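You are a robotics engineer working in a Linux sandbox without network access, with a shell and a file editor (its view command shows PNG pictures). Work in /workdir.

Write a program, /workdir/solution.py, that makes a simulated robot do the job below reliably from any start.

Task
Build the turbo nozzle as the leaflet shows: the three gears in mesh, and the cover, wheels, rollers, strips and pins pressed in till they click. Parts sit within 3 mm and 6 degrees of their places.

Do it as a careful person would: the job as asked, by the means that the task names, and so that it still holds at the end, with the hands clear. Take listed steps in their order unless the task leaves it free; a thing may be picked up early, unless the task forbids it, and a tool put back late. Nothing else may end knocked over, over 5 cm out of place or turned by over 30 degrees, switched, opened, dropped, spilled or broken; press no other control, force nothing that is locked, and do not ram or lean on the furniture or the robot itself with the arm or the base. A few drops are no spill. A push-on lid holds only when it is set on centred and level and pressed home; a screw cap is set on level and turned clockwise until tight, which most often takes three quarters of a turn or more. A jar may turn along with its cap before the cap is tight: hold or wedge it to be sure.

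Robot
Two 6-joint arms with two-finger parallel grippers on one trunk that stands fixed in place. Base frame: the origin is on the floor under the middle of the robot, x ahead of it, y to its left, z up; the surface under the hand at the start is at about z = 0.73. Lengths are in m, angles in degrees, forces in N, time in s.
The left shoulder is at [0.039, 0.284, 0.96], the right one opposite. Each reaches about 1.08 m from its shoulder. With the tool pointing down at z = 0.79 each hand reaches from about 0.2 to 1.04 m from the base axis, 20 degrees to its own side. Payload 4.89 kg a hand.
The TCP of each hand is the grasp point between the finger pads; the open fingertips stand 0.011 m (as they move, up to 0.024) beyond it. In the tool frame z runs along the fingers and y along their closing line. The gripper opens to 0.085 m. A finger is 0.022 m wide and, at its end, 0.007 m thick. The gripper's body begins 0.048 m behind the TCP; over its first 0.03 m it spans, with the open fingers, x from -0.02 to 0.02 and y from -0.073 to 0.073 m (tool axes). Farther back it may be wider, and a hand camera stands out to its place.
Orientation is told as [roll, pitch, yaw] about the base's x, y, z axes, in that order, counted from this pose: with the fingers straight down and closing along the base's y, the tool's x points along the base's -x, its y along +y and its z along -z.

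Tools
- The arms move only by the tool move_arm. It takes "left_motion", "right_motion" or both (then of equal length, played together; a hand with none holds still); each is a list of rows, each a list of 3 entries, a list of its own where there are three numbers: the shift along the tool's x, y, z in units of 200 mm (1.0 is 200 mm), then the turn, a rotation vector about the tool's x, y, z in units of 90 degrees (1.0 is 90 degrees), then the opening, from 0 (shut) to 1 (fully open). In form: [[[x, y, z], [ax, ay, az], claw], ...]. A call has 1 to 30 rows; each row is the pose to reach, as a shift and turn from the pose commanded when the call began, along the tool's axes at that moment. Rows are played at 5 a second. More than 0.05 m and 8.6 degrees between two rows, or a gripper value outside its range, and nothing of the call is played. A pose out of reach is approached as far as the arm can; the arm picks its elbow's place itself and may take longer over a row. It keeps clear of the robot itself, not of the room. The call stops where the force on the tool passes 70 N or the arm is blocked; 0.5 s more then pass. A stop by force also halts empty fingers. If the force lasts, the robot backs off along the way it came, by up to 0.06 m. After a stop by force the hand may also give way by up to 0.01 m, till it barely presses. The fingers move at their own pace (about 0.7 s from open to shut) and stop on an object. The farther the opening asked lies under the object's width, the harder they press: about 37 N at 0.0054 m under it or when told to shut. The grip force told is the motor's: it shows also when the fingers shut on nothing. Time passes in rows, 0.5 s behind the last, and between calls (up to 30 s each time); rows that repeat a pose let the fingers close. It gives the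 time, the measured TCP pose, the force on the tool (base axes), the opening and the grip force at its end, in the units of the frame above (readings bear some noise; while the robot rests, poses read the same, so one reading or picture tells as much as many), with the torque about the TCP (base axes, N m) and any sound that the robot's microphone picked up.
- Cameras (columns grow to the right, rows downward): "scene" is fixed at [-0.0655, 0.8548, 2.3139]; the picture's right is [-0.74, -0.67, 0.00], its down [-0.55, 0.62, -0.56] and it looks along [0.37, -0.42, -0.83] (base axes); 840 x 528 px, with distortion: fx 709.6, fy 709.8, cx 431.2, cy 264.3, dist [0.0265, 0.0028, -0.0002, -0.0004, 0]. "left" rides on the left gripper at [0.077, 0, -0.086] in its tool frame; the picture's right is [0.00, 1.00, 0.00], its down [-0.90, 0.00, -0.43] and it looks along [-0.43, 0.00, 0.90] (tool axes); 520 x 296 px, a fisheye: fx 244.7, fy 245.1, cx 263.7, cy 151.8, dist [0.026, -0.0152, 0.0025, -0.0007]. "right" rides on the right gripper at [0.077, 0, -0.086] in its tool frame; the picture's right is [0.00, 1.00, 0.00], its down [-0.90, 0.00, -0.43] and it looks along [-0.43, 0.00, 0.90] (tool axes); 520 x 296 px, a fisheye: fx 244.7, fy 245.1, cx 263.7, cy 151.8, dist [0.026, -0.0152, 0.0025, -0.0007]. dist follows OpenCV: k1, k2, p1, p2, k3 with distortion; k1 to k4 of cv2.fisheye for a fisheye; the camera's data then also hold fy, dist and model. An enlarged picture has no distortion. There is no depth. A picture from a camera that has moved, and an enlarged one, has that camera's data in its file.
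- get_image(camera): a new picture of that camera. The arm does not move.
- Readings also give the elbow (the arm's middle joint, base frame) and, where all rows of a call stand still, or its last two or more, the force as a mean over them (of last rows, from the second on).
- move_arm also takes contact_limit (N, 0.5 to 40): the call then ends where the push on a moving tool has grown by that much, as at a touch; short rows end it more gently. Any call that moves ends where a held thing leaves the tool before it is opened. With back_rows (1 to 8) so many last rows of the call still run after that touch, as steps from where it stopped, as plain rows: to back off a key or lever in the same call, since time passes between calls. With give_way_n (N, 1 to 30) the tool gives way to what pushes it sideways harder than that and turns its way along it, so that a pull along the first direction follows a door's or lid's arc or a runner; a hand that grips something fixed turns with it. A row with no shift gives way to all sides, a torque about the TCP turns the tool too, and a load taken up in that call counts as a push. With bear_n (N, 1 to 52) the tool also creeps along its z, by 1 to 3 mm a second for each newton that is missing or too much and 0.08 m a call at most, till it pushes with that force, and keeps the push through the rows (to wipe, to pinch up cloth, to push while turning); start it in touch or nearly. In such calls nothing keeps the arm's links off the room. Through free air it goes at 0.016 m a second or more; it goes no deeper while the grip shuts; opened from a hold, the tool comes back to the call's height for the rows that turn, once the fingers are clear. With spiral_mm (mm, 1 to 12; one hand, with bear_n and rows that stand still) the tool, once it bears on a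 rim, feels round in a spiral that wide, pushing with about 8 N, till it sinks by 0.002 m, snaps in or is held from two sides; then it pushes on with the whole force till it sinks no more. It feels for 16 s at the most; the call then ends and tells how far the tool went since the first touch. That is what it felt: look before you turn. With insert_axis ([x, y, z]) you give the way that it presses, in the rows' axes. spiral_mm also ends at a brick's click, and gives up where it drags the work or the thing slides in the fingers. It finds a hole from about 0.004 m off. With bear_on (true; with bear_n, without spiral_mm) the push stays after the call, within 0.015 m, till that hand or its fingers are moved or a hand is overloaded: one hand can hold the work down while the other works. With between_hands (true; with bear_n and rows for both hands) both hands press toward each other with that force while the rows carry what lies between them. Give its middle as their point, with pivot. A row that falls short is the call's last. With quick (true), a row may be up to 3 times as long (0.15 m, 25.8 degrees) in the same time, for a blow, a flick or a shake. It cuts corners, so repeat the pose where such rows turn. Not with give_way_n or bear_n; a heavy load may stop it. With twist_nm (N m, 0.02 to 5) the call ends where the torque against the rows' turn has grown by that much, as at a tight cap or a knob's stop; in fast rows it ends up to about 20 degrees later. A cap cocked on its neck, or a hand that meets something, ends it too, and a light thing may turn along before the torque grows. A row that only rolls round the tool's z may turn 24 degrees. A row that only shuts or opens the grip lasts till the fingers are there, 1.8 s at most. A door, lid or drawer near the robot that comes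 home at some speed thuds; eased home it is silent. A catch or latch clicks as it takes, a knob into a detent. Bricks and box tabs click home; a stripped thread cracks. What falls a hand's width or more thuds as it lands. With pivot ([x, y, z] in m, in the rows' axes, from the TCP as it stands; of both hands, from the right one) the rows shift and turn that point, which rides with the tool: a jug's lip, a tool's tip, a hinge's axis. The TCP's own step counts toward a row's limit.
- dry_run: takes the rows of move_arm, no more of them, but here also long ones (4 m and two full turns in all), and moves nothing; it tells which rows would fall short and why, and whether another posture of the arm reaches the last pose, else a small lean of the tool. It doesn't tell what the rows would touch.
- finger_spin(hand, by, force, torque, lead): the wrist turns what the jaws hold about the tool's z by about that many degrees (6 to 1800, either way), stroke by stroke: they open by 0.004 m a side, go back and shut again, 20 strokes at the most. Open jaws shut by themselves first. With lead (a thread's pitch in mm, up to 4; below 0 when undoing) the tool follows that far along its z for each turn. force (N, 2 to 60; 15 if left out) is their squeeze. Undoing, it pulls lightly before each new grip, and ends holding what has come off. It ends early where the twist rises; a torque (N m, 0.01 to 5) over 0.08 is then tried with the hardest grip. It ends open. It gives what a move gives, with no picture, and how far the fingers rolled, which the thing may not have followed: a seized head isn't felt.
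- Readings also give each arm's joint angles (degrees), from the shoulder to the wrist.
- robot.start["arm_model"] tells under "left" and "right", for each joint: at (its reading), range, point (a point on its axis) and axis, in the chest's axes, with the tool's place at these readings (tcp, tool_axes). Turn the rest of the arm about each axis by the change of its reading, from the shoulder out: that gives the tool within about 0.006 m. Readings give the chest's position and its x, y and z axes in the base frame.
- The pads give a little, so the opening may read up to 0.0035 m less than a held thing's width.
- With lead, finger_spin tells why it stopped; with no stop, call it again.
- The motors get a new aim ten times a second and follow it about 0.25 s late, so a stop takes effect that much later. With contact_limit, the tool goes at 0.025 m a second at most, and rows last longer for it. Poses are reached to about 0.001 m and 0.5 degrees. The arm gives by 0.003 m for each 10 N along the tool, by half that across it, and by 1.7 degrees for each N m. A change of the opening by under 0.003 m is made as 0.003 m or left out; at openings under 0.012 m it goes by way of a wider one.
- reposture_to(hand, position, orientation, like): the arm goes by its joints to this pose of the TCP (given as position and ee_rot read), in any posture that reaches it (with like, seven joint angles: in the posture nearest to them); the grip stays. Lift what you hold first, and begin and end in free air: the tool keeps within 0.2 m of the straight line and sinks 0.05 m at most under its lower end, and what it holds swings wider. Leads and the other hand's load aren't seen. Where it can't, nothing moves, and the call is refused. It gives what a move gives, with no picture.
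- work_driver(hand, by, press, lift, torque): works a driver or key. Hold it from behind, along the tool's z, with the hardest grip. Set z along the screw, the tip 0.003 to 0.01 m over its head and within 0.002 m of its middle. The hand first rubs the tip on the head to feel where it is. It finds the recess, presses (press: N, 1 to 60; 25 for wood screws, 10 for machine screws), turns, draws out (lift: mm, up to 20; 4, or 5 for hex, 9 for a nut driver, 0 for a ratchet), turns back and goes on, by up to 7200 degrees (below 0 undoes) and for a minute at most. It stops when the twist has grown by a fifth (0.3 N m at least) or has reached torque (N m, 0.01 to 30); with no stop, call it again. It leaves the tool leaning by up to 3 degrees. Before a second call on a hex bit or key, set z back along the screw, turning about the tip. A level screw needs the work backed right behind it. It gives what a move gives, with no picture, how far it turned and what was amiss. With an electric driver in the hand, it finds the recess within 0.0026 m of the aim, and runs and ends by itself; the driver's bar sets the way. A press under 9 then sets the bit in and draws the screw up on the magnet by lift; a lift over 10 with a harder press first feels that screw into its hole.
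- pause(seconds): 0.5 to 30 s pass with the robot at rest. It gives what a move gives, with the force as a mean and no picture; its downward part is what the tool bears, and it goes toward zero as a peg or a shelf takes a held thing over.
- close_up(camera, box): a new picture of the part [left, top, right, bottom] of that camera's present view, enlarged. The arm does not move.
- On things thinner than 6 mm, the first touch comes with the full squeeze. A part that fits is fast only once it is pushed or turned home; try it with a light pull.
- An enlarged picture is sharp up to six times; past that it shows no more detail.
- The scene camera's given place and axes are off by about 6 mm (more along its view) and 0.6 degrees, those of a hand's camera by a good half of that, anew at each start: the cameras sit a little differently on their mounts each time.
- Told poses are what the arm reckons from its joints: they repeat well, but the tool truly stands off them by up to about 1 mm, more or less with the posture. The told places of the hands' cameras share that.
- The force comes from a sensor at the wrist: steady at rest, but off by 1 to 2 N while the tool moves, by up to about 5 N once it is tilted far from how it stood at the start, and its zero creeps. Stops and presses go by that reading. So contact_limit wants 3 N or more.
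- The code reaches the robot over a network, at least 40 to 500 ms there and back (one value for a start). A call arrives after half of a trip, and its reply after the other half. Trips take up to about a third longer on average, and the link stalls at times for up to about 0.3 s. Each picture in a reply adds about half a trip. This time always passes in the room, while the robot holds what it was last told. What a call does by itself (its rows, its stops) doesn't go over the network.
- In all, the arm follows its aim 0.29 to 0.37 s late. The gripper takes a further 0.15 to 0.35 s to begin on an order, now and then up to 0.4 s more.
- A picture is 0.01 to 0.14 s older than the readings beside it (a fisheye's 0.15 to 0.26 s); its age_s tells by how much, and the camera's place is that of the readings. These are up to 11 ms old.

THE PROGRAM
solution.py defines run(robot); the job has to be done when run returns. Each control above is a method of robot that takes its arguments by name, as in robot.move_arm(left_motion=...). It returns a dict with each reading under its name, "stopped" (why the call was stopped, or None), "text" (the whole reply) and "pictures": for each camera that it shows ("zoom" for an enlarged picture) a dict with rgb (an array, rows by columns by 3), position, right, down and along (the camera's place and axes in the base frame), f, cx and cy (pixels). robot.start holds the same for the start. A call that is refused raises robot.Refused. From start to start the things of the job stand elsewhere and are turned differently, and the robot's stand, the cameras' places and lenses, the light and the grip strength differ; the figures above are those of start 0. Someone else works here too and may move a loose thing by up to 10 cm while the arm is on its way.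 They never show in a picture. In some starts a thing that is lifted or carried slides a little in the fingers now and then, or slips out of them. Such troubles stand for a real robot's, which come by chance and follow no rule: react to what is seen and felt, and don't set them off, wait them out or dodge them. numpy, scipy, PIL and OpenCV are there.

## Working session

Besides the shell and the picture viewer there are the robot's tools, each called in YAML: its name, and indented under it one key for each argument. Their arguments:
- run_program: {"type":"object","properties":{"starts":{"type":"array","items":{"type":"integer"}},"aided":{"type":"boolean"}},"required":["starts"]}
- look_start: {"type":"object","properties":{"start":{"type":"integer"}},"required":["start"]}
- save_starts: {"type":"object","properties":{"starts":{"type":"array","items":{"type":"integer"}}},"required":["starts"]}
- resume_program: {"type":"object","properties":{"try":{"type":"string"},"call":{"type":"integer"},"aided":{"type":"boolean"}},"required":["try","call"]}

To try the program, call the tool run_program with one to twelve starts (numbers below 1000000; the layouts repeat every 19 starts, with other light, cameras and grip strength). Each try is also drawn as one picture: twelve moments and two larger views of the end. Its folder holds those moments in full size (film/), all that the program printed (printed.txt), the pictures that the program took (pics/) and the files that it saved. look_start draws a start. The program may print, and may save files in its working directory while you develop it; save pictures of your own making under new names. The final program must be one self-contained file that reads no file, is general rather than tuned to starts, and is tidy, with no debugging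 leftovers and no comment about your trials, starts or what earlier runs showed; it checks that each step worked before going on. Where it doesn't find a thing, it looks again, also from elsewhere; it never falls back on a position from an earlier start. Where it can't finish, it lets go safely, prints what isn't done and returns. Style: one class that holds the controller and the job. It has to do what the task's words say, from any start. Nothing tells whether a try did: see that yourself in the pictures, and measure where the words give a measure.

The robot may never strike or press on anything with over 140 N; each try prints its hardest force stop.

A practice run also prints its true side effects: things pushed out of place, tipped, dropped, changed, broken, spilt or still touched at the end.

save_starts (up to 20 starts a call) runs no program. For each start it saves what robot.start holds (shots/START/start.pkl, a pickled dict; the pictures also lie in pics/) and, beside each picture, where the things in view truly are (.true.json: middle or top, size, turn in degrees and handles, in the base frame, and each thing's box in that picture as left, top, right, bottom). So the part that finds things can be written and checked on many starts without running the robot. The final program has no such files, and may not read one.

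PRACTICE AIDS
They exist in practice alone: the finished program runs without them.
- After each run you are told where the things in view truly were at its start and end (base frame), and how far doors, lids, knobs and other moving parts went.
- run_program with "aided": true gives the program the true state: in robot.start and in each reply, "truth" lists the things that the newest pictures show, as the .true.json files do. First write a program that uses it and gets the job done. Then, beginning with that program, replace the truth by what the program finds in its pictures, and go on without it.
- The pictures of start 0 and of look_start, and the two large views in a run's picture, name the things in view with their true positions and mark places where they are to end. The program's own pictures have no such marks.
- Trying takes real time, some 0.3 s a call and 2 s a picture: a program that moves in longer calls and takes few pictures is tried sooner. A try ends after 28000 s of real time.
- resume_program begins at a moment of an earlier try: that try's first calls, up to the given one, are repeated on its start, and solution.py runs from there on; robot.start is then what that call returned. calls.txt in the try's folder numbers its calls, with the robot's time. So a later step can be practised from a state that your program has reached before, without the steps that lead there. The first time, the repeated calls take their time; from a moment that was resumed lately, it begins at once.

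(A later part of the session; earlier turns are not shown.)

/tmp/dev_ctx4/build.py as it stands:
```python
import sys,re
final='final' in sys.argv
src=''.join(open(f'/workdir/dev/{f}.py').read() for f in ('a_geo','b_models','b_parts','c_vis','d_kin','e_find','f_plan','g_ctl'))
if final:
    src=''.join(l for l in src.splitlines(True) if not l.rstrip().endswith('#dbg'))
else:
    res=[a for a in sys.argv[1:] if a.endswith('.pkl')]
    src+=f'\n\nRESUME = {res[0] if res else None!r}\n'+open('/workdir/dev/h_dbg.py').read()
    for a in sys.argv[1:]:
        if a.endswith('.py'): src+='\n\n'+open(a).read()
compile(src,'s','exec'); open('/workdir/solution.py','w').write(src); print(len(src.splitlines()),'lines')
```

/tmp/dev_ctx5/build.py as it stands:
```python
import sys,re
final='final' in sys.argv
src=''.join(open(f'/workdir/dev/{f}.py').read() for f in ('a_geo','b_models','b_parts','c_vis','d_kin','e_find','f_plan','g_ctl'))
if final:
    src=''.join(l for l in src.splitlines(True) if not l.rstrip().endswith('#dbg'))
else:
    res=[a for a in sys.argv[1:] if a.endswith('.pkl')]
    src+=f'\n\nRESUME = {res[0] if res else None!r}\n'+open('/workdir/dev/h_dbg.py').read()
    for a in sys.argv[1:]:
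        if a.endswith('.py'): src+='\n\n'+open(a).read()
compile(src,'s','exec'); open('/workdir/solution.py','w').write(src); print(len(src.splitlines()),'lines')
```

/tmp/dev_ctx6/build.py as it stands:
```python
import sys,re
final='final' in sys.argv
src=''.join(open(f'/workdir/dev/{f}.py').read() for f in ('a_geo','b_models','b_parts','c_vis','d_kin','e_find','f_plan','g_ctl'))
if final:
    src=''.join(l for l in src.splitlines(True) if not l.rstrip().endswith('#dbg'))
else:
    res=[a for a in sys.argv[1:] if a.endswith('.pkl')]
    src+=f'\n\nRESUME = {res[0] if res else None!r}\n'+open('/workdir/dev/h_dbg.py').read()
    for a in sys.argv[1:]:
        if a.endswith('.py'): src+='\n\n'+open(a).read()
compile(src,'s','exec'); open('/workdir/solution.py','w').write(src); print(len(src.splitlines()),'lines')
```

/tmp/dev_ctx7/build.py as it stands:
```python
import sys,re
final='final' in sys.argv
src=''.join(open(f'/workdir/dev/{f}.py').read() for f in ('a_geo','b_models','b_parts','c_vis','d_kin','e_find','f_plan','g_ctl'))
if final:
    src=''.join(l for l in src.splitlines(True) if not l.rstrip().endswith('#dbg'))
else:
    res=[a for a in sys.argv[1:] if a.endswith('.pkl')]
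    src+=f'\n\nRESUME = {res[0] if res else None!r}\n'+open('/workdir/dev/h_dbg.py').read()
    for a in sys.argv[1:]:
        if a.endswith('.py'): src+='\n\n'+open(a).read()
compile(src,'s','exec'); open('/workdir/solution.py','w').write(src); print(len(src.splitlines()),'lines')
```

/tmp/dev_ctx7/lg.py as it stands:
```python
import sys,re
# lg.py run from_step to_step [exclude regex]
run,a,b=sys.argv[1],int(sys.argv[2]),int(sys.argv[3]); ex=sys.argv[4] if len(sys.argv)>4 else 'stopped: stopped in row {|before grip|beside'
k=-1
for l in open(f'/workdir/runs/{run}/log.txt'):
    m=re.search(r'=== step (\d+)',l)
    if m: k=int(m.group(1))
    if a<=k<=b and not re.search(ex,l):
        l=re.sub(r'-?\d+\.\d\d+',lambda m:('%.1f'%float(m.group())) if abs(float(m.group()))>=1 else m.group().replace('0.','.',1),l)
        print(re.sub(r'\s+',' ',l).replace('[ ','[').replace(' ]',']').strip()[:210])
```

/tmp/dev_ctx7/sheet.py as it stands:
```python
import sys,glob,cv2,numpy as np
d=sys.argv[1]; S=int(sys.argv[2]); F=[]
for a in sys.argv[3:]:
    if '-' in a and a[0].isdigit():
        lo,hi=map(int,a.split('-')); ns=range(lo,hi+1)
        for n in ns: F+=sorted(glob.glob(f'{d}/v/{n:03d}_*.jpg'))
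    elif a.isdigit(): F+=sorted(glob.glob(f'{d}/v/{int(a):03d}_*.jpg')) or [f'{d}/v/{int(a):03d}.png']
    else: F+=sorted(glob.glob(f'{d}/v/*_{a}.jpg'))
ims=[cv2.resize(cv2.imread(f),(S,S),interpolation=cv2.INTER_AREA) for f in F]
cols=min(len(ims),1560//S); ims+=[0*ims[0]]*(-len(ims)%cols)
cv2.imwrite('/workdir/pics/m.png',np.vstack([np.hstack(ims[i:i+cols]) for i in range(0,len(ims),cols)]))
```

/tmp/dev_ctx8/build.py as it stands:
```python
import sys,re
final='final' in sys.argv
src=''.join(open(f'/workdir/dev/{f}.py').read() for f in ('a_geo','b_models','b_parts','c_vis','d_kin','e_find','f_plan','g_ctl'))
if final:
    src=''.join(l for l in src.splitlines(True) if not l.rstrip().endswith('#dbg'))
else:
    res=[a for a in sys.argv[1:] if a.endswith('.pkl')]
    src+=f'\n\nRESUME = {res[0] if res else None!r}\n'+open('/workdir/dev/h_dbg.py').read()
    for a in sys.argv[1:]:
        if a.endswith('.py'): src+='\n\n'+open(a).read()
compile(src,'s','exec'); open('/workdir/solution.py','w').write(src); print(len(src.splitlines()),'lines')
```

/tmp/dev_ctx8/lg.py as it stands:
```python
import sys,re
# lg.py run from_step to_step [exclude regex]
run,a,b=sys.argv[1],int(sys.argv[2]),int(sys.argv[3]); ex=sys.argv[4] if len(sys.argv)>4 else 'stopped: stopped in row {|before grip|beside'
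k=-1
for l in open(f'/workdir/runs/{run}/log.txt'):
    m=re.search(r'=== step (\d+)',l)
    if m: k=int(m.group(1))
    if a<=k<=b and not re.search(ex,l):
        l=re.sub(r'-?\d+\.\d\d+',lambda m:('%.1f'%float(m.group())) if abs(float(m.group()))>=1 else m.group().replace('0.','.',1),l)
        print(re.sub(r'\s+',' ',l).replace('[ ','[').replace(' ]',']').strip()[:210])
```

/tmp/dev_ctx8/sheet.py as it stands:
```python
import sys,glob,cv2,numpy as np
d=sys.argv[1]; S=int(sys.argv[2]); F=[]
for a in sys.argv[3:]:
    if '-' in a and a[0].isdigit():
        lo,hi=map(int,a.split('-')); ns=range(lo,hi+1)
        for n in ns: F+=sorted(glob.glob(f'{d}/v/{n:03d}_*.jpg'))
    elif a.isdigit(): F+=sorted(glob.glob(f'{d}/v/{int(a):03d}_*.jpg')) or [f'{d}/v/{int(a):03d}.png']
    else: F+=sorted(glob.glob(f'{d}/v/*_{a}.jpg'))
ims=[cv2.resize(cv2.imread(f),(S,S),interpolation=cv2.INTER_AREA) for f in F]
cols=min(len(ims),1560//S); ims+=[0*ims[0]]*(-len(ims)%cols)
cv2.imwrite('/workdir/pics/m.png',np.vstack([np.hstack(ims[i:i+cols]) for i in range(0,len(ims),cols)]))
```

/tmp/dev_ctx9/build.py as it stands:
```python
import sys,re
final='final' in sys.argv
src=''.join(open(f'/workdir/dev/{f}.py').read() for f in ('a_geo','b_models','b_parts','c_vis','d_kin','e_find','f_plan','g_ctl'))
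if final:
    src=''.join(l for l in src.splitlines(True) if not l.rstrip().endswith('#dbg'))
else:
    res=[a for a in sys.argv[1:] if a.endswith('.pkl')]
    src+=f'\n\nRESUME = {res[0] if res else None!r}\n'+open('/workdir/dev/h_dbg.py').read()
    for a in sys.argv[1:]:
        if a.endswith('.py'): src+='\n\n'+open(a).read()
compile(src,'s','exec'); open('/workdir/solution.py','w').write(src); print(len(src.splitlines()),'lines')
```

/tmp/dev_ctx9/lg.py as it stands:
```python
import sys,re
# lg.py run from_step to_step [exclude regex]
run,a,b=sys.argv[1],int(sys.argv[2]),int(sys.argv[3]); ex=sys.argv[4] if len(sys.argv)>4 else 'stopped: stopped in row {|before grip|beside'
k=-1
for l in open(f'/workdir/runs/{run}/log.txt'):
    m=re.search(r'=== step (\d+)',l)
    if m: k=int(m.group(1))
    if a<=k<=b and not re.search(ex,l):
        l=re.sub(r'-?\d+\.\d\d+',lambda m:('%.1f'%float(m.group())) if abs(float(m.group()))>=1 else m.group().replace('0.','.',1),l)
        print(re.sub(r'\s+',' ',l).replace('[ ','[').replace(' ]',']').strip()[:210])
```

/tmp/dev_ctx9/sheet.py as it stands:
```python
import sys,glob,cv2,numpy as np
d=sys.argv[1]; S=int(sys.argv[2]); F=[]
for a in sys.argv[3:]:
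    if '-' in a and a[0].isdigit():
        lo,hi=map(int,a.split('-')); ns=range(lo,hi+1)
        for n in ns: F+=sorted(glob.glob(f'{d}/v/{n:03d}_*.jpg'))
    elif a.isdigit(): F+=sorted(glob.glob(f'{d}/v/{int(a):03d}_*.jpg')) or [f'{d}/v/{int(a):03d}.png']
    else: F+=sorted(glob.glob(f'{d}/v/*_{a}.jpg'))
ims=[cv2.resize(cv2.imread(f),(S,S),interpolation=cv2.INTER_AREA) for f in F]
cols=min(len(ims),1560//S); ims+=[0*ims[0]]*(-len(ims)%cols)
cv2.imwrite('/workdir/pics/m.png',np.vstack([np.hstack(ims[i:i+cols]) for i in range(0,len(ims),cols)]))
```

View /workdir/runs/032_start1015/film.png

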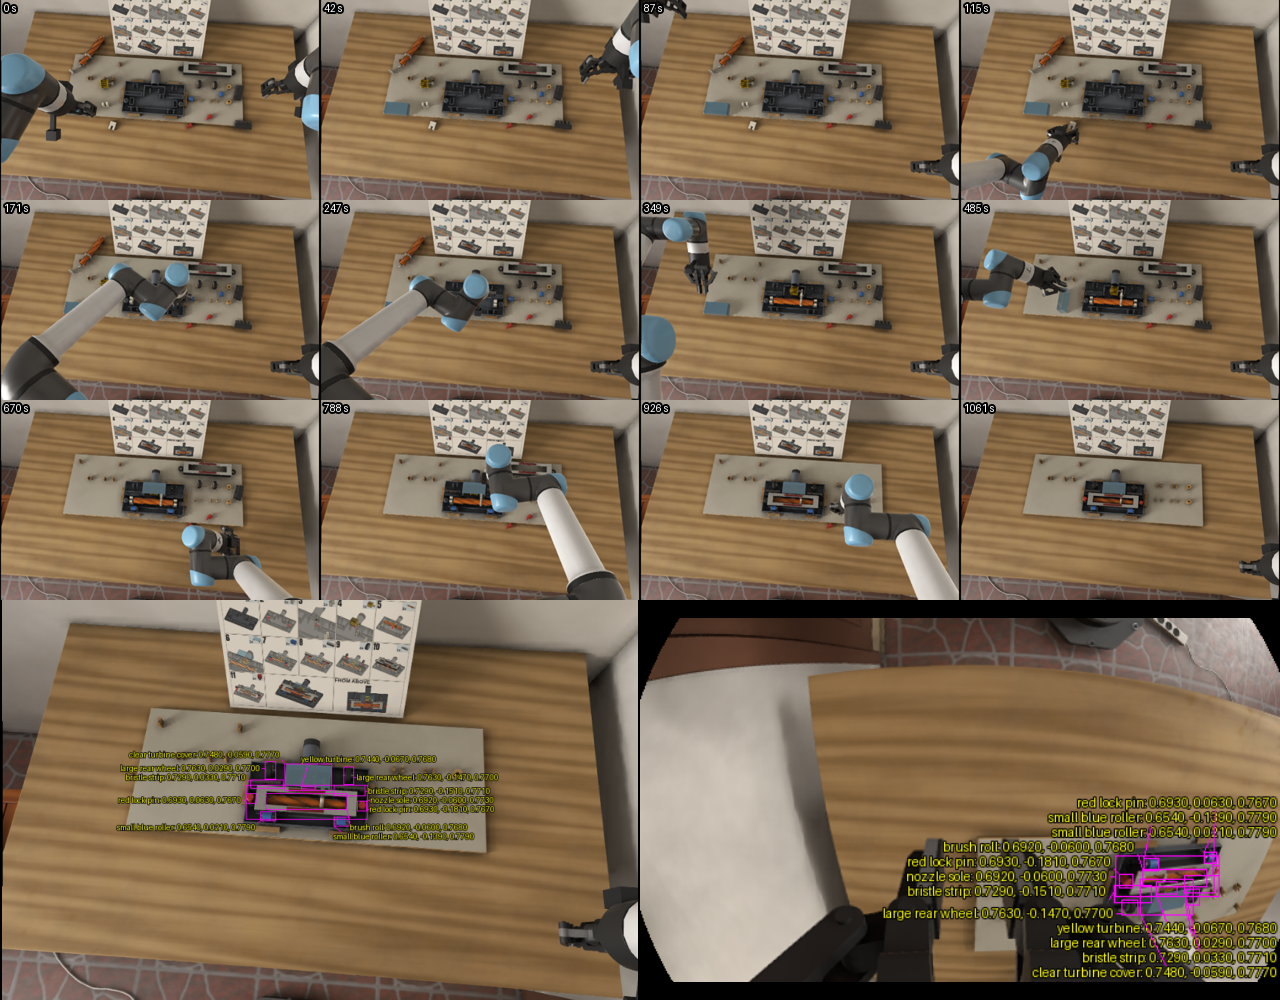

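```bash
cd /workdir; ls runs/032_start1015/v | grep seated | tr '\n' ' '; python3 dev/lg.py 032_start1015 2 3 'scan|stopped'; N=$(ls runs/032_start1015/v | grep seated | sed -n '3p;4p;5p;6p;13p' | cut -c1-3 | sed 's/^0*//' | tr '\n' ' '); python3 dev/sheet.py runs/032_start1015 440 $N
```

```text
026_seated.jpg 032_seated.jpg 044_seated.jpg 050_seated.jpg 056_seated.jpg 093_seated.jpg 099_seated.jpg 105_seated.jpg 116_seated.jpg 127_seated.jpg 133_seated.jpg 139_seated.jpg 146_seated.jpg 157_seated.jpg 163_seated.jpg 174 === step 2 idler gear call 81 real 352 cpu 43
181 inspect idler gear -> idler gear [124.7 393.5 11.8] [.02 -0. 1.] .95 .67 .55 .43 pic 34
181 plan left final c1.4 w8 0/ 0> 0/ 0 open 20 15 to [30.6 -34. 25.] tip [0. 0. 6.5] pic 34
188 before grip [.15 -.18 .11 0. 0. -.18] .83 102
192 gripped 8.0 7.9 31.9 [-.04 -.02 .25] [-0.8 .44 -.03 -.31 .25 .22]
194 in hand [.14 -0.2 .01 -.33 0. .28] .76 29 pic 36
200 in hand [.35 .02 2.6 -.02 -0. -.06] .82 27 pic 37
200 housing here [.29 -.11 -.49 -.06 .04 -.11] .61 693
200 NOT CLEAR with this hold
203 LAY ASIDE [120. 470. -.56]
211 in hand [-.86 -.04 -2.1 -.33 -0. .08] .85 31 pic 38
214 touch [-0.2 .22 .82 -.17 -.24 -.01] [0. 0.2 0.2]
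222 inspect idler gear -> idler gear [120.4 470.4 -.31] [-.25 0. .97] 1.1 .69 .87 .39 pic 40
222 plan left final c2.7 w8 0/ 0>-15/ 0 open 20 15 to [30.6 -34. 25.] tip [6. 0. 6.5] pic 40
229 before grip [-.14 -.11 .25 -.23 -.32 -.19] .80 100
234 gripped 8.0 7.9 32.0 [.08 .09 .35] [.52 -.45 .08 -.19 .07 -.02]
235 in hand [.45 .12 1.0 .91 0. .04] .80 58 pic 42
242 slip? [-1.7 -.06 .96 .35 3.6 -.35] .76 vs .70
242 in hand [-.09 -.03 -.16 .01 0. -0.] .70 58 pic 43
242 housing here [.54 .06 -.32 -.08 .04 -.11] .61 844
249 touch [-.03 .25 .93 .09 -.24 -.02] F [-1. -0.2 5.] at [-0. 22.] w 7.9
251 eased [-.03 .25 1.0 .18 -.14 0.] F [-0.1 -0.7 1.7] at [-0. 78.] w 7.9
254 housing here [.39 .22 -.33 -.04 .03 -.02] .62 620
254 seated [-.31 .05 2.1 -.42 0. .11] .76 93 off 2.2 pic 44
254 === step 3 turbine call 120 real 481 cpu 49
260 inspect turbine -> turbine [71.5 227.5 17.7] [-.19 0. .98] 1.1 .72 .71 -.98 pic 46
260 plan left final c0.0 w31 0/ 0> 0/ 0 open 43 38 to [52.1 -0.3 25.] tip [0. 0. 8.] pic 46
265 before grip [.01 -.08 -.02 -.05 -.01 -.29] .75 190
270 gripped 31.2 30.8 31.9 [.18 .22 .65] [-.24 .08 -.18 -.14 .18 .14]
272 in hand [.14 -.06 -.39 -.19 -0. -.24] .77 110 pic 48
278 slip? [-.56 .02 1.2 .26 .22 .26] .78 vs .73
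278 in hand [-.03 -.11 .38 -.57 .01 -.09] .73 110 pic 49
278 housing here [.42 .01 .11 -.01 .05 0.] .60 992
284 touch [.39 .06 -.99 -.05 -.05 .09] F [-0.3 0.5 2.6] at [11. -41.] w 30.8
287 housing here [.05 .09 -.02 .01 0. .03] .59 933
287 seated [-.26 -.18 -.23 0. .02 .38] .81 184 off .53 pic 50
```

View /workdir/pics/m.png

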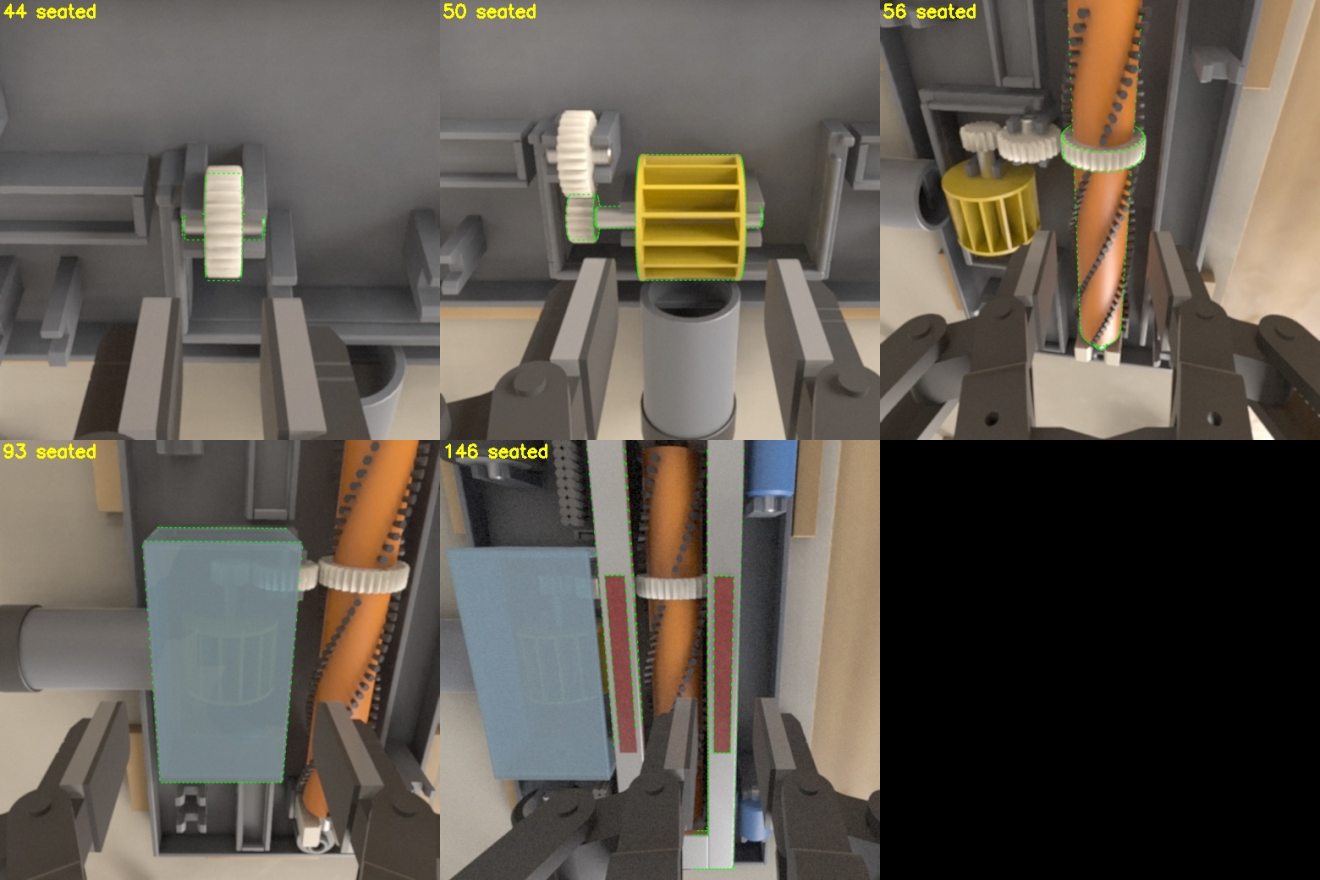

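```bash
cd /workdir; cp dev/*.py /tmp/dev_ctx9/; python3 dev/build.py final; python3 -c "import solution"; wc solution.py; awk 'length>125' solution.py | wc -l; awk '{print length}' solution.py | sort -n | tail -3; sed -n 1,455p solution.py
```

```text
1933 lines
  1933  13030 104026 solution.py
15
134
136
142
import re
from functools import lru_cache
from itertools import product
from types import SimpleNamespace as Record

import cv2
import numpy as np
from scipy.optimize import least_squares
from scipy.spatial import ConvexHull, cKDTree
from scipy.spatial.transform import Rotation

X, Y, Z = np.eye(3)


# ---------------------------------------------------------------- poses (4 x 4, mm, degrees)

def unit(v):
    return v / np.maximum(np.linalg.norm(v, axis=-1, keepdims=True), 1e-9)


def pose(rotation=None, position=(0, 0, 0)):
    T = np.eye(4)
    if rotation is not None:
        T[:3, :3] = rotation
    T[:3, 3] = position
    return T


def spin(axis, degrees):
    return cv2.Rodrigues(np.asarray(axis, float) * np.radians(degrees))[0]


def turn(axis, degrees):
    return pose(spin(axis, degrees))


def shift(*offset):
    return pose(None, np.ravel(offset))


def inverse(T):
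    return pose(T[:3, :3].T, -T[:3, :3].T @ T[:3, 3])


def carry(T, points):
    return points @ T[:3, :3].T + T[:3, 3]


def rotvec(R):
    return Rotation.from_matrix(R[:3, :3]).as_rotvec(degrees=True)


def nudged(T, step):
    """T shifted by step[:3] and turned about its own origin by the rotation vector step[3:]."""
    return pose(spin(step[3:], 1) @ T[:3, :3], T[:3, 3] + step[:3])


def difference(A, B):
    """The step that takes pose A to pose B."""
    return np.r_[B[:3, 3] - A[:3, 3], rotvec(B[:3, :3] @ A[:3, :3].T)]


def angle_between(a, b):
    return np.degrees(np.arccos(np.clip(np.dot(unit(a), unit(b)), -1, 1)))


# ---------------------------------------------------------------- shapes built from convex solids

def along(axis, s, u, v):
    """Points from a coordinate s on an axis and coordinates u, v on the two other axes."""
    columns = list(np.broadcast_arrays(u, v, s))
    columns.insert(axis, columns.pop())
    return np.stack(columns, -1).astype(float)


def prism(axis, outline, low, high):
    outline = np.array(outline, float)
    bottom, top = (along(axis, s, *outline.T) for s in (low, high))
    sides = np.roll(outline, -1, 0) - outline
    normals = unit(along(axis, 0, sides[:, 1], -sides[:, 0]))
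    normals *= np.sign(np.sum(normals * (bottom - bottom.mean(0)), 1))[:, None]
    normals = np.vstack([normals, -np.eye(3)[axis], np.eye(3)[axis]])
    corners = np.vstack([bottom, top])
    lines = [*zip(bottom, np.roll(bottom, -1, 0)), *zip(top, np.roll(top, -1, 0)), *zip(bottom, top)]
    return Record(normals=normals, offsets=(corners @ normals.T).max(0), corners=corners, lines=lines, profile=None)


def box(x, y, z):
    return prism(2, [(x[0], y[0]), (x[1], y[0]), (x[1], y[1]), (x[0], y[1])], min(z), max(z))


def lathe(axis, profile, centre=(0, 0), bores=()):
    """A turned solid; profile and bores list (place along the axis, radius)."""
    profile = np.array(profile, float)
    angles = np.arange(16) * np.pi / 8
    corners = np.vstack([along(axis, s, centre[0] + r * np.cos(angles), centre[1] + r * np.sin(angles))
                         for s, r in profile])
    slopes = np.diff(profile[:, 1]) / np.diff(profile[:, 0])
    facets = [unit(along(axis, -k, np.cos(angles + np.pi / 16), np.sin(angles + np.pi / 16))) for k in slopes]
    normals = np.vstack(facets + [-np.eye(3)[axis], np.eye(3)[axis]])
    return Record(normals=normals, offsets=(corners @ normals.T).max(0), corners=corners, lines=[],
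                  profile=profile, slopes=slopes, axis=axis, centre=np.array(centre, float), bores=bores)


def hull(corners):
    corners = np.array(corners, float)
    faces = np.unique(ConvexHull(corners).equations.round(6), axis=0)
    return Record(normals=faces[:, :3], offsets=-faces[:, 3], corners=corners, lines=[], profile=None)


def depth_outside(solid, points):
    """Roughly how far points lie outside a solid (negative inside)."""
    if solid.profile is None:
        return (points @ solid.normals.T - solid.offsets).max(-1)
    s, ends = points[..., solid.axis], solid.profile[[0, -1], 0]
    radius = np.linalg.norm(np.delete(points, solid.axis, -1) - solid.centre, axis=-1)
    return np.maximum(radius - np.interp(s, *solid.profile.T), np.maximum(ends[0] - s, s - ends[1]))


def spaced(length, step):
    count = max(1, int(length / step / (2 if length > 60 else 1) + 0.5))
    return (np.arange(count) + 0.5) / count


def circle(solid, s, radius, step):
    count = max(10, round(2 * np.pi * radius / step))
    a = (np.arange(count) + 0.5) * 2 * np.pi / count
    return (along(solid.axis, s, solid.centre[0] + radius * np.cos(a), solid.centre[1] + radius * np.sin(a)),
            along(solid.axis, 0, -np.sin(a), np.cos(a)))


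def screen(solids):
    """A union of solids, as far as needed to tell what it hides."""
    return Record(solids=solids, corners=np.vstack([s.corners for s in solids]),
                  normals=np.vstack([s.normals for s in solids]).astype(np.float32),
                  offsets=np.concatenate([s.offsets for s in solids]).astype(np.float32),
                  starts=np.cumsum([0] + [len(s.offsets) for s in solids[:-1]]))


def shape(solids, step=2.0):
    """A union of solids with points and tangents along its creases, ready for matching to pictures.
    The points lie a step apart, and two steps on long lines."""
    edges, marks = [], []
    for solid in solids:
        for a, b in solid.lines:
            t = spaced(np.linalg.norm(b - a), step)[:, None]
            edges.append((a + t * (b - a), unit(b - a) + 0 * t))
        if solid.profile is not None:
            edges += [circle(solid, s, r, step) for s, r in solid.profile]
            marks += [circle(solid, s, r, step) for s, r in solid.bores]
    points, tangents = (np.vstack(a) for a in zip(*edges))
    u = unit(np.cross(tangents, [0.31, 0.53, 0.79]))
    v = np.cross(tangents, u)
    a = np.arange(16)[:, None, None] * np.pi / 8
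    probes = points + 0.1 * (np.cos(a) * u + np.sin(a) * v)
    filled = np.zeros(probes.shape[:2], bool)
    for solid in solids:
        near = depth_outside(solid, points) < 0.2
        filled[:, near] |= depth_outside(solid, probes[:, near]) < 1e-6
    crease = ~np.isin(filled.sum(0), (8, 16))
    for first, second in cKDTree(np.c_[points, np.abs(tangents)]).query_pairs(0.05):
        crease[max(first, second)] = False
    points, tangents = (np.vstack(a) for a in zip((points[crease], tangents[crease]), *marks))
    return Record(step=step, points=points, tangents=tangents, **vars(screen(solids)))


def contours(model, eye):
    """Points and tangents of all lines of a shape that may show from an eye in its own frame."""
    found = [(model.points, model.tangents)]
    for solid in model.solids:
        if solid.profile is None:
            continue
        across = np.delete(eye, solid.axis) - solid.centre
        for (s0, r0), (s1, r1), slope in zip(solid.profile, solid.profile[1:], solid.slopes):
            cosine = (r0 + slope * (eye[solid.axis] - s0)) / max(np.hypot(*across), 1e-6)
            if abs(cosine) < 1 and s1 - s0 > 0.9 * model.step:
                t = spaced(s1 - s0, model.step)
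                for side in (-1, 1):
                    a = np.arctan2(across[1], across[0]) + side * np.arccos(cosine)
                    r = r0 + t * (r1 - r0)
                    found.append((along(solid.axis, s0 + t * (s1 - s0), solid.centre[0] + r * np.cos(a),
                                        solid.centre[1] + r * np.sin(a)),
                                  unit(along(solid.axis, 1 + 0 * t, slope * np.cos(a), slope * np.sin(a)))))
    return tuple(np.vstack(a) for a in zip(*found))


def hidden(model, points, eye, margin=-0.1):
    """Which points the shape (grown by a margin) hides from an eye; all in the shape's frame."""
    room = model.offsets + np.float32(margin) - model.normals @ eye.astype(np.float32)
    result = np.zeros(len(points), bool)
    for i in range(0, len(points), 500):
        rate = model.normals @ (points[i:i + 500] - eye).T.astype(np.float32)
        reach = room[:, None] / np.where(np.abs(rate) < 1e-6, np.float32(1e-6), rate)
        enters = np.maximum.reduceat(np.where(rate <= -1e-6, reach, 0), model.starts)
        leaves = np.minimum.reduceat(np.where(rate > -1e-6, reach, 1), model.starts)
        result[i:i + 500] = (enters < np.minimum(leaves, 1)).any(0)
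    return result


# ---------------------------------------------------------------- the gripper (tool frame)

def fingertip(opening):
    """How far the fingertips stand beyond the TCP."""
    return np.sqrt(57.5 ** 2 - (opening / 2 - 5.7) ** 2) - 33


def pad_solids(opening):
    """The two finger pads as they look: a rubber facing on a metal plate."""
    t, g = fingertip(opening), opening / 2
    solids = []
    for half, inner, outer in ((10.85, 0, 1.5), (11, 1.5, 6.6)):
        outline = [(half, t - 37.4), (half, t - 5), (half - 0.9, t - 2.1), (half - 5, t)]
        outline += [(-x, z) for x, z in outline[::-1]]
        solids += [prism(1, outline, s * (g + inner), s * (g + outer)) for s in (-1, 1)]
    return solids


@lru_cache(maxsize=None)
def linkage_solids(opening):
    """The gripper without its pads; the first two solids belong to the finger on the -y side."""
    t, g = fingertip(opening), opening / 2
    follower = [(7.5, g + 6.6, t - 5.5), (7.5, g + 11.5, t - 5.5), (7.5, g + 13.5, t - 9), (8, g + 30, t - 42),
                (14, g + 1, t - 37.6), (14, g + 15, t - 37.6), (14, g + 1, t - 52), (8, g + 30, t - 52)]
    link = [(14, g + 1, t - 50), (8, g + 30, t - 50), (20, 5, -60), (20, 5, -86), (20, 24, -86), (8, 65, -60),
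            (8, 65, -86)]
    fingers = [hull([(k * x, s * y, z) for x, y, z in corners for k in (-1, 1)])
               for s in (-1, 1) for corners in (follower, link)]
    camera = hull([(x, y, z) for x, z in ((88, -84), (102, -108), (76, -122), (62, -96), (36, -112), (36, -130))
                   for y in (-17, 17)])
    return fingers + [box((-16, 16), (-40, 40), (-106, -53)), box((-57, -32), (-18, 18), (-126, -87)), camera,
                      box((-39, 39), (-39, 39), (-160, -104)), box((-48, 48), (-48, 48), (-300, -160))]


# ---------------------------------------------------------------- the nozzle
# The housing's frame lies on its underside below the brush's axis, with x toward the tube.
# A part's frame has the housing's axes once the part is built in.

def fork(x, y, half, gap, seat, top, thick=5.0, base=3.0, bevel=1.5):
    y = (y - thick / 2, y + thick / 2)
    prongs = [prism(1, [(x + s * gap, base), (x + s * half, base), (x + s * half, top), (x + s * (gap + bevel), top),
                        (x + s * gap, top - 1.5 * bevel)], *y) for s in (-1, 1)]
    return prongs + [box((x - gap, x + gap), y, (base, seat))]


def pocket(x, y, half_x, half_y, top):
    def wall(middle, half, s):
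        return [(middle + s * half, 3), (middle + s * (half + 3), 3), (middle + s * (half + 3), top),
                (middle + s * (half + 0.9), top), (middle + s * half, top - 1.35)]
    return [prism(1, wall(x, half_x, s), y - half_y - 3, y + half_y + 3) for s in (-1, 1)] + \
           [prism(0, wall(y, half_y, s), x - half_x - 0.9, x + half_x + 0.9) for s in (-1, 1)]


def rod(radius, low, high, bevel=0.6, bores=()):
    return lathe(1, [(low, radius - bevel), (low + bevel, radius), (high - bevel, radius), (high, radius - bevel)],
                 bores=bores)


def disc(radius, low, high):
    return lathe(1, [(low, radius), (high, radius)])


def housing_solids():
    solids = [box((-52, 94), (-136, 136), (0, 3)), box((-52, -49), (-136, 136), (3, 16.7)),
              box((91, 94), (-136, 136), (3, 16.7)), box((-28, -25), (-110, 110), (3, 16.7)),
              box((74.2, 81.1), (-50, 50), (3, 16.5)), box((74.2, 76.8), (-46.6, 46.6), (16.5, 22.3)),
              lathe(0, [(81.8, 17.4), (134, 17.4)], (0, 23.1)), lathe(0, [(134, 18.3), (148.4, 18.3)], (0, 23.1))]
    for s in (-1, 1):
        solids += [box((-49, 91), (s * 133, s * 136), (3, 16.7)), lathe(2, [(3, 11), (16.7, 11)], (0, s * 122)),
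                   lathe(2, [(16.7, 6.6), (20.7, 6.6)], (0, s * 122), bores=[(20.7, 3.2)]),
                   box((25.6, 74.2), (s * 43.1, s * 50), (3, 16.5)), box((32.2, 74.2), (s * 44, s * 46.6), (16.5, 22.3)),
                   box((25.6, 28.8), (s * 46.6, s * 50), (16.5, 21.4)),
                   box((29.6, 42.4), (s * 56.7, s * 127.3), (3, 11))]
        solids += pocket(0, s * 97, 13.3, 6.8, 15) + pocket(36, s * 92, 6.4, 35.3, 17)
        solids += fork(30.6, -34 + s * 7, 7.3, 3.3, 22, 29.5) + fork(52.1, -0.4 + s * 19.4, 7.8, 3.8, 21.5, 29.8)
        for k in (-1, 1):
            solids += fork(-39, s * 80 + k * 13, 6.3, 2.8, 32, 39) + fork(70.1, s * 88 + k * 9, 7.3, 3.3, 24, 31.4)
    return solids


TABLE_LEVEL, BOARD_LEVEL, BOARD_X, BOARD_Y = -13.0, -1.0, (-76, 222), (-400, 400)
LEAFLET_FOOT, LEAFLET_SLOPE, LEAFLET_TOP, LEAFLET_WIDTH = 242, 0.5, 255, 420
BACK_WALL, SIDE_WALL = 440, -700


def leaflet_solid(ends):
    ridge = LEAFLET_FOOT + LEAFLET_SLOPE * (LEAFLET_TOP - TABLE_LEVEL)
    return prism(1, [(LEAFLET_FOOT - 3, TABLE_LEVEL), (BACK_WALL, TABLE_LEVEL), (ridge, LEAFLET_TOP), (ridge - 12, LEAFLET_TOP)],
                 ends[0] - 4, ends[1] + 4)


def fence_solids():
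    """The wooden fences that keep the housing on its spot."""
    sides = [(x, (s * 55, s * 110)) for x in ((-64.3, -52.3), (94.3, 106.3)) for s in (-1, 1)]
    sides += [((-5.5, 64), (s * 136.3, s * 148.3)) for s in (-1, 1)]
    return [box(x, y, (BOARD_LEVEL, 7.6)) for x, y in sides]


def holder_solids():
    """The wooden holders for parts on the board."""
    solids = []
    for s in (-1, 1):
        solids += [lathe(2, [(0, 11), (15, 11)], (64 + s * 35, -335))]
        solids += fork(179, 270 + s * 97, 9, 4.4, 15, 25, 6, 0) + fork(99, 215 + s * 19.4, 7.8, 3.8, 18.5, 27, base=0)
        solids += fork(99, 305 + s * 7, 7.3, 3.3, 12, 19.5, base=0)
        for y in (-200, -270):
            solids += fork(29, y + s * 13, 6.8, 2.8, 9.5, 16.5, base=0) + fork(99, y + s * 9, 7.3, 3.3, 18, 25.5, base=0)
    return solids


def flat_hold(axis, width, u, v, middle=0.0, where=None, cost=0.0):
    """A way to hold a part: the jaws close along an axis and touch it within the ranges u and v of the other two."""
    u, v = (a.ravel() for a in np.meshgrid(*(np.linspace(low, high, int(high - low) + 1) for low, high in (u, v))))
    keep = np.ones(len(u), bool) if where is None else where(u, v)
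    return Record(axis=axis, width=width, cost=cost, contact=along(axis, middle, u[keep], v[keep]))


def rim_hold(radius, low, high):
    return flat_hold(0, 2 * radius, (low, high), (0, 0))


def face_hold(width, radius):
    return flat_hold(1, width, (-radius, radius), (-radius, radius), where=lambda u, v: np.hypot(u, v) < radius)


def end_hold(length, middle=0.0):
    return flat_hold(1, length, (-1, 1), (-1, 1), middle, cost=4.0)


def part_kinds():
    """For each kind of part: its shape, its paints, the ways it may lie, its symmetries, its places in the
    housing, the ways to hold it and the ways to set it down, the handiest first."""
    flat_ways = [np.eye(3), spin(X, 90), spin(Y, 90), spin(X, 180)]
    round_ways = [np.eye(3), spin(X, 90), spin(X, 65)]
    half_turn = [np.eye(3), spin(Z, 180)]

    def kind(name, solids, paints, rests, twins, places, holds, stands, turned=False, clicks=False, entered=5.5, fringe=0.0,
             sidestep=0.0, step=1.5):
        model = shape(solids, step)
        low, high = model.corners.min(0), model.corners.max(0)
        return Record(name=name, model=model, paints=paints, rests=rests, twins=twins, places=places, holds=holds,
                      stands=stands, turned=turned, clicks=clicks, entered=entered, fringe=fringe, sidestep=sidestep,
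                      middle=(low + high) / 2, radius=np.linalg.norm(high - low) / 2)

    sole = [box((-28, -25), (-110, 110), (-12.6, 9.7))]
    for s in (-1, 1):
        sole += [box((s * 15, s * 28), (-110, 110), (9.7, 12.7)), box((-15, 15), (s * 88, s * 110), (9.7, 12.7)),
                 box((-25, 25), (s * 107, s * 110), (-12.6, 9.7)), box((25, 28), (s * 55, s * 110), (-12.6, 9.7)),
                 lathe(2, [(-12.6, 12.5), (-8.7, 12.5)], (0, s * 122), bores=[(-8.7, 7)]),
                 box((s * 17.5, s * 25.5), (-40, 40), (12.7, 13.3))]
    cover = [box((-26, 26), (-50, 50), (13.5, 16.4)), box((23.1, 26), (-50, 50), (-16.4, 13.5))]
    cover += [box((-26, 23.1), (s * 47.1, s * 50), (-16.4, 13.5)) for s in (-1, 1)]
    strip = [box((-5.9, 5.9), (-34.75, 34.75), (-10, 9.1)), box((-3.15, 3.15), (-33.25, 33.25), (9.1, 24))]
    upright = [np.eye(3)]
    return [
        kind('bearing block', fork(0, 0, 13, 4.4, 1, 17, 13, -17, 1.4), ['white'], flat_ways, half_turn,
             [shift(0, s * 97, 20) for s in (1, -1)],
             [flat_hold(0, 26, (-6.5, 6.5), (-17, 17)),
              flat_hold(1, 13, (-13, 13), (-17, 17), where=lambda u, v: (np.abs(u) > 4.4) | (v < 1))], flat_ways[:3]),
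        kind('idler gear', [disc(12.4, -4, 4), rod(3, -9.5, 9.5)], ['white'], round_ways + [spin(X, 45)], half_turn,
             [shift(30.6, -34, 25)], [rim_hold(12.7, -4, 4), face_hold(8, 12), end_hold(19)], upright, turned=True, step=1.2),
        kind('turbine', [disc(20, -15.6, 15.6), rod(3.5, -30, 23), disc(7.3, -38, -30)], ['yellow'],
             [spin(X, angle) for angle in (0, 20, 65, -60, -90)], upright, [shift(52.1, -0.3, 25)],
             [rim_hold(20, -15, 15), face_hold(31.2, 19)], upright, turned=True),
        kind('brush roll', [disc(12.2, -86.4, 86.4), disc(8, -90, 90), rod(4, -103, 103), disc(16.4, -38, -30)],
             ['orange'], upright, upright, [shift(0, 0, 25)], [rim_hold(15, -16, 16)], upright, turned=True, entered=4.0,
             fringe=2.5, step=2),
        kind('cover', cover, ['glass'], flat_ways + [spin(Y, -90)], upright, [shift(55, 0, 32.9)],
             [flat_hold(0, 52, (-16, 16), (13.5, 16.4))] +
             [flat_hold(1, 2.9, (-26, 4), (-16.4, 4), middle=s * 48.55, cost=6.0) for s in (1, -1)],
             [spin(Y, angle) for angle in (0, 90, 180)], clicks=True, entered=8.5, sidestep=0.2, step=1.8),
        kind('roller', [rod(9, -10, 10, 1.2), rod(2.5, -15.5, 15.5)], ['blue'], round_ways[:2] + [spin(X, 50)], half_turn,
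             [shift(-39, s * 80, 34.6) for s in (1, -1)], [rim_hold(9, -8.8, 8.8), end_hold(31)], upright,
             turned=True, clicks=True, entered=6.0, step=1.2),
        kind('bristle strip', strip, ['black'],
             upright + [spin(Y, angle) for angle in (90, 65, 115, 30)] + [spin(X, s * 18) @ spin(Y, 90) for s in (1, -1)],
             half_turn, [shift(36, s * 92, 21) for s in (1, -1)],
             [flat_hold(0, 12, (-20, 20), (-10, 10.5)), flat_hold(1, 70, (-5.6, 5.6), (-10, 9.5), cost=2.0),
              flat_hold(2, 34, (-3, 3), (8, 32), middle=7, cost=4.0), flat_hold(0, 6.4, (-20, 20), (10, 24), cost=9.0)],
             upright + [spin(Y, 90)], clicks=True, entered=4.4, step=1.2),
        kind('wheel', [rod(19, -6, 6, 1.5, bores=[(-6, 13), (6, 13)]), rod(3, -11.5, 11.5)], ['black', 'grey'],
             round_ways, half_turn, [shift(70.1, s * 88, 27) for s in (1, -1)],
             [rim_hold(19, -4.5, 4.5), face_hold(12, 17.5), end_hold(23)], upright, turned=True, clicks=True,
             entered=6.0),
        kind('sole', sole, ['red', 'black', 'grey', 'white'], upright, upright, [shift(0, 0, 29.3)],
             [flat_hold(0, 13, (-16, 16), (9.7, 12.7), middle=-21.5), flat_hold(0, 56, (-16, 16), (9.7, 12.7))],
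             upright, entered=2.5, sidestep=-1.2, step=2),
        kind('lock pin', [lathe(1, [(-9, 8.8), (7.5, 8.8), (9, 7.4)]), lathe(1, [(-23, 1.6), (-21.1, 2.9), (-9, 2.9)])],
             ['red'], [spin(X, angle) for angle in (0, 90, -90, 22, -25)], upright,
             [pose(spin(X, 90), (0, s * 122, 29.9)) for s in (1, -1)], [rim_hold(8.8, -9, 7.5), end_hold(32, -7)], upright,
             turned=True, clicks=True, entered=11.5, step=1.2),
    ]


KINDS = {kind.name: kind for kind in part_kinds()}
HOUSING, TRAY = shape(housing_solids() + fence_solids()), shape(housing_solids())
FENCES, HOLDERS = screen(fence_solids()), screen(holder_solids())


# ---------------------------------------------------------------- matching shapes to pictures

def project(view, points):
    q = (points - view.camera[:3, 3]) @ view.camera[:3, :3]
    return view.f * q[..., :2] / np.maximum(q[..., 2:], 1.0) + view.centre


def sight_lines(view, pixels):
    pixels = np.asarray(pixels, float)
    q = np.concatenate([(pixels - view.centre) / view.f, np.ones(pixels.shape[:-1] + (1,))], -1)
    return q @ view.camera[:3, :3].T


def on_level(view, pixels, height):
    rays = sight_lines(view, pixels)
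    return view.camera[:3, 3] + rays * (height - view.camera[2, 3]) / np.minimum(rays[..., 2:], -1e-3)


def in_picture(view, pixels, border=4):
    return np.all((pixels > border) & (pixels < np.array(view.rgb.shape[1::-1]) - 1 - border), -1)


def visible_lines(model, T, view):
    """The contour points of a placed shape that the view can see, in the shape's frame."""
    eye = carry(inverse(T), view.camera[:3, 3])
    points, tangents = contours(model, eye)
    keep = in_picture(view, project(view, carry(T, points)))
    keep &= np.abs(np.sum(tangents * unit(points - eye), 1)) < 0.95
    points, tangents = points[keep], tangents[keep]
    keep = ~hidden(model, points, eye)
    points, tangents = points[keep], tangents[keep]
    for other, place, margin in view.screens:
        if other is not model:
            back = inverse(place)
            keep = ~hidden(other, carry(back @ T, points), carry(back, view.camera[:3, 3]), margin)
            points, tangents = points[keep], tangents[keep]
    return points, tangents


def drawn_lines(view, T, points, tangents):
    """Where contour points fall in the picture, and the picture's normals of their lines."""
    pixels = project(view, carry(T, points))
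    ahead = unit(project(view, carry(T, points + 0.2 * tangents)) - pixels)
    return pixels, np.c_[-ahead[:, 1], ahead[:, 0]]


def edge_offsets(view, pixels, normals, reach):
    """For each point the offset along its normal to the likeliest edge, and how clear that edge is."""
    steps = np.arange(-int(reach) - 3, int(reach) + 4)
    sideways = np.c_[normals[:, 1], -normals[:, 0]]
    line = pixels[:, None] + steps[:, None] * normals[:, None]
    samples = sum(cv2.remap(view.smooth, (line + k * sideways[:, None]).astype(np.float32), None,
                            cv2.INTER_LINEAR, borderMode=cv2.BORDER_REPLICATE) for k in (-3, -1, 1, 3)) / 4
    slope = np.linalg.norm(samples[:, 2:] - samples[:, :-2], axis=-1) / 2
    left, middle, right = slope[:, :-2], slope[:, 1:-1], slope[:, 2:]
    clear = np.clip(middle / view.grain - 1, 0, None) * (middle >= left) * (middle >= right)
    clear = clear / (clear + 2)
```

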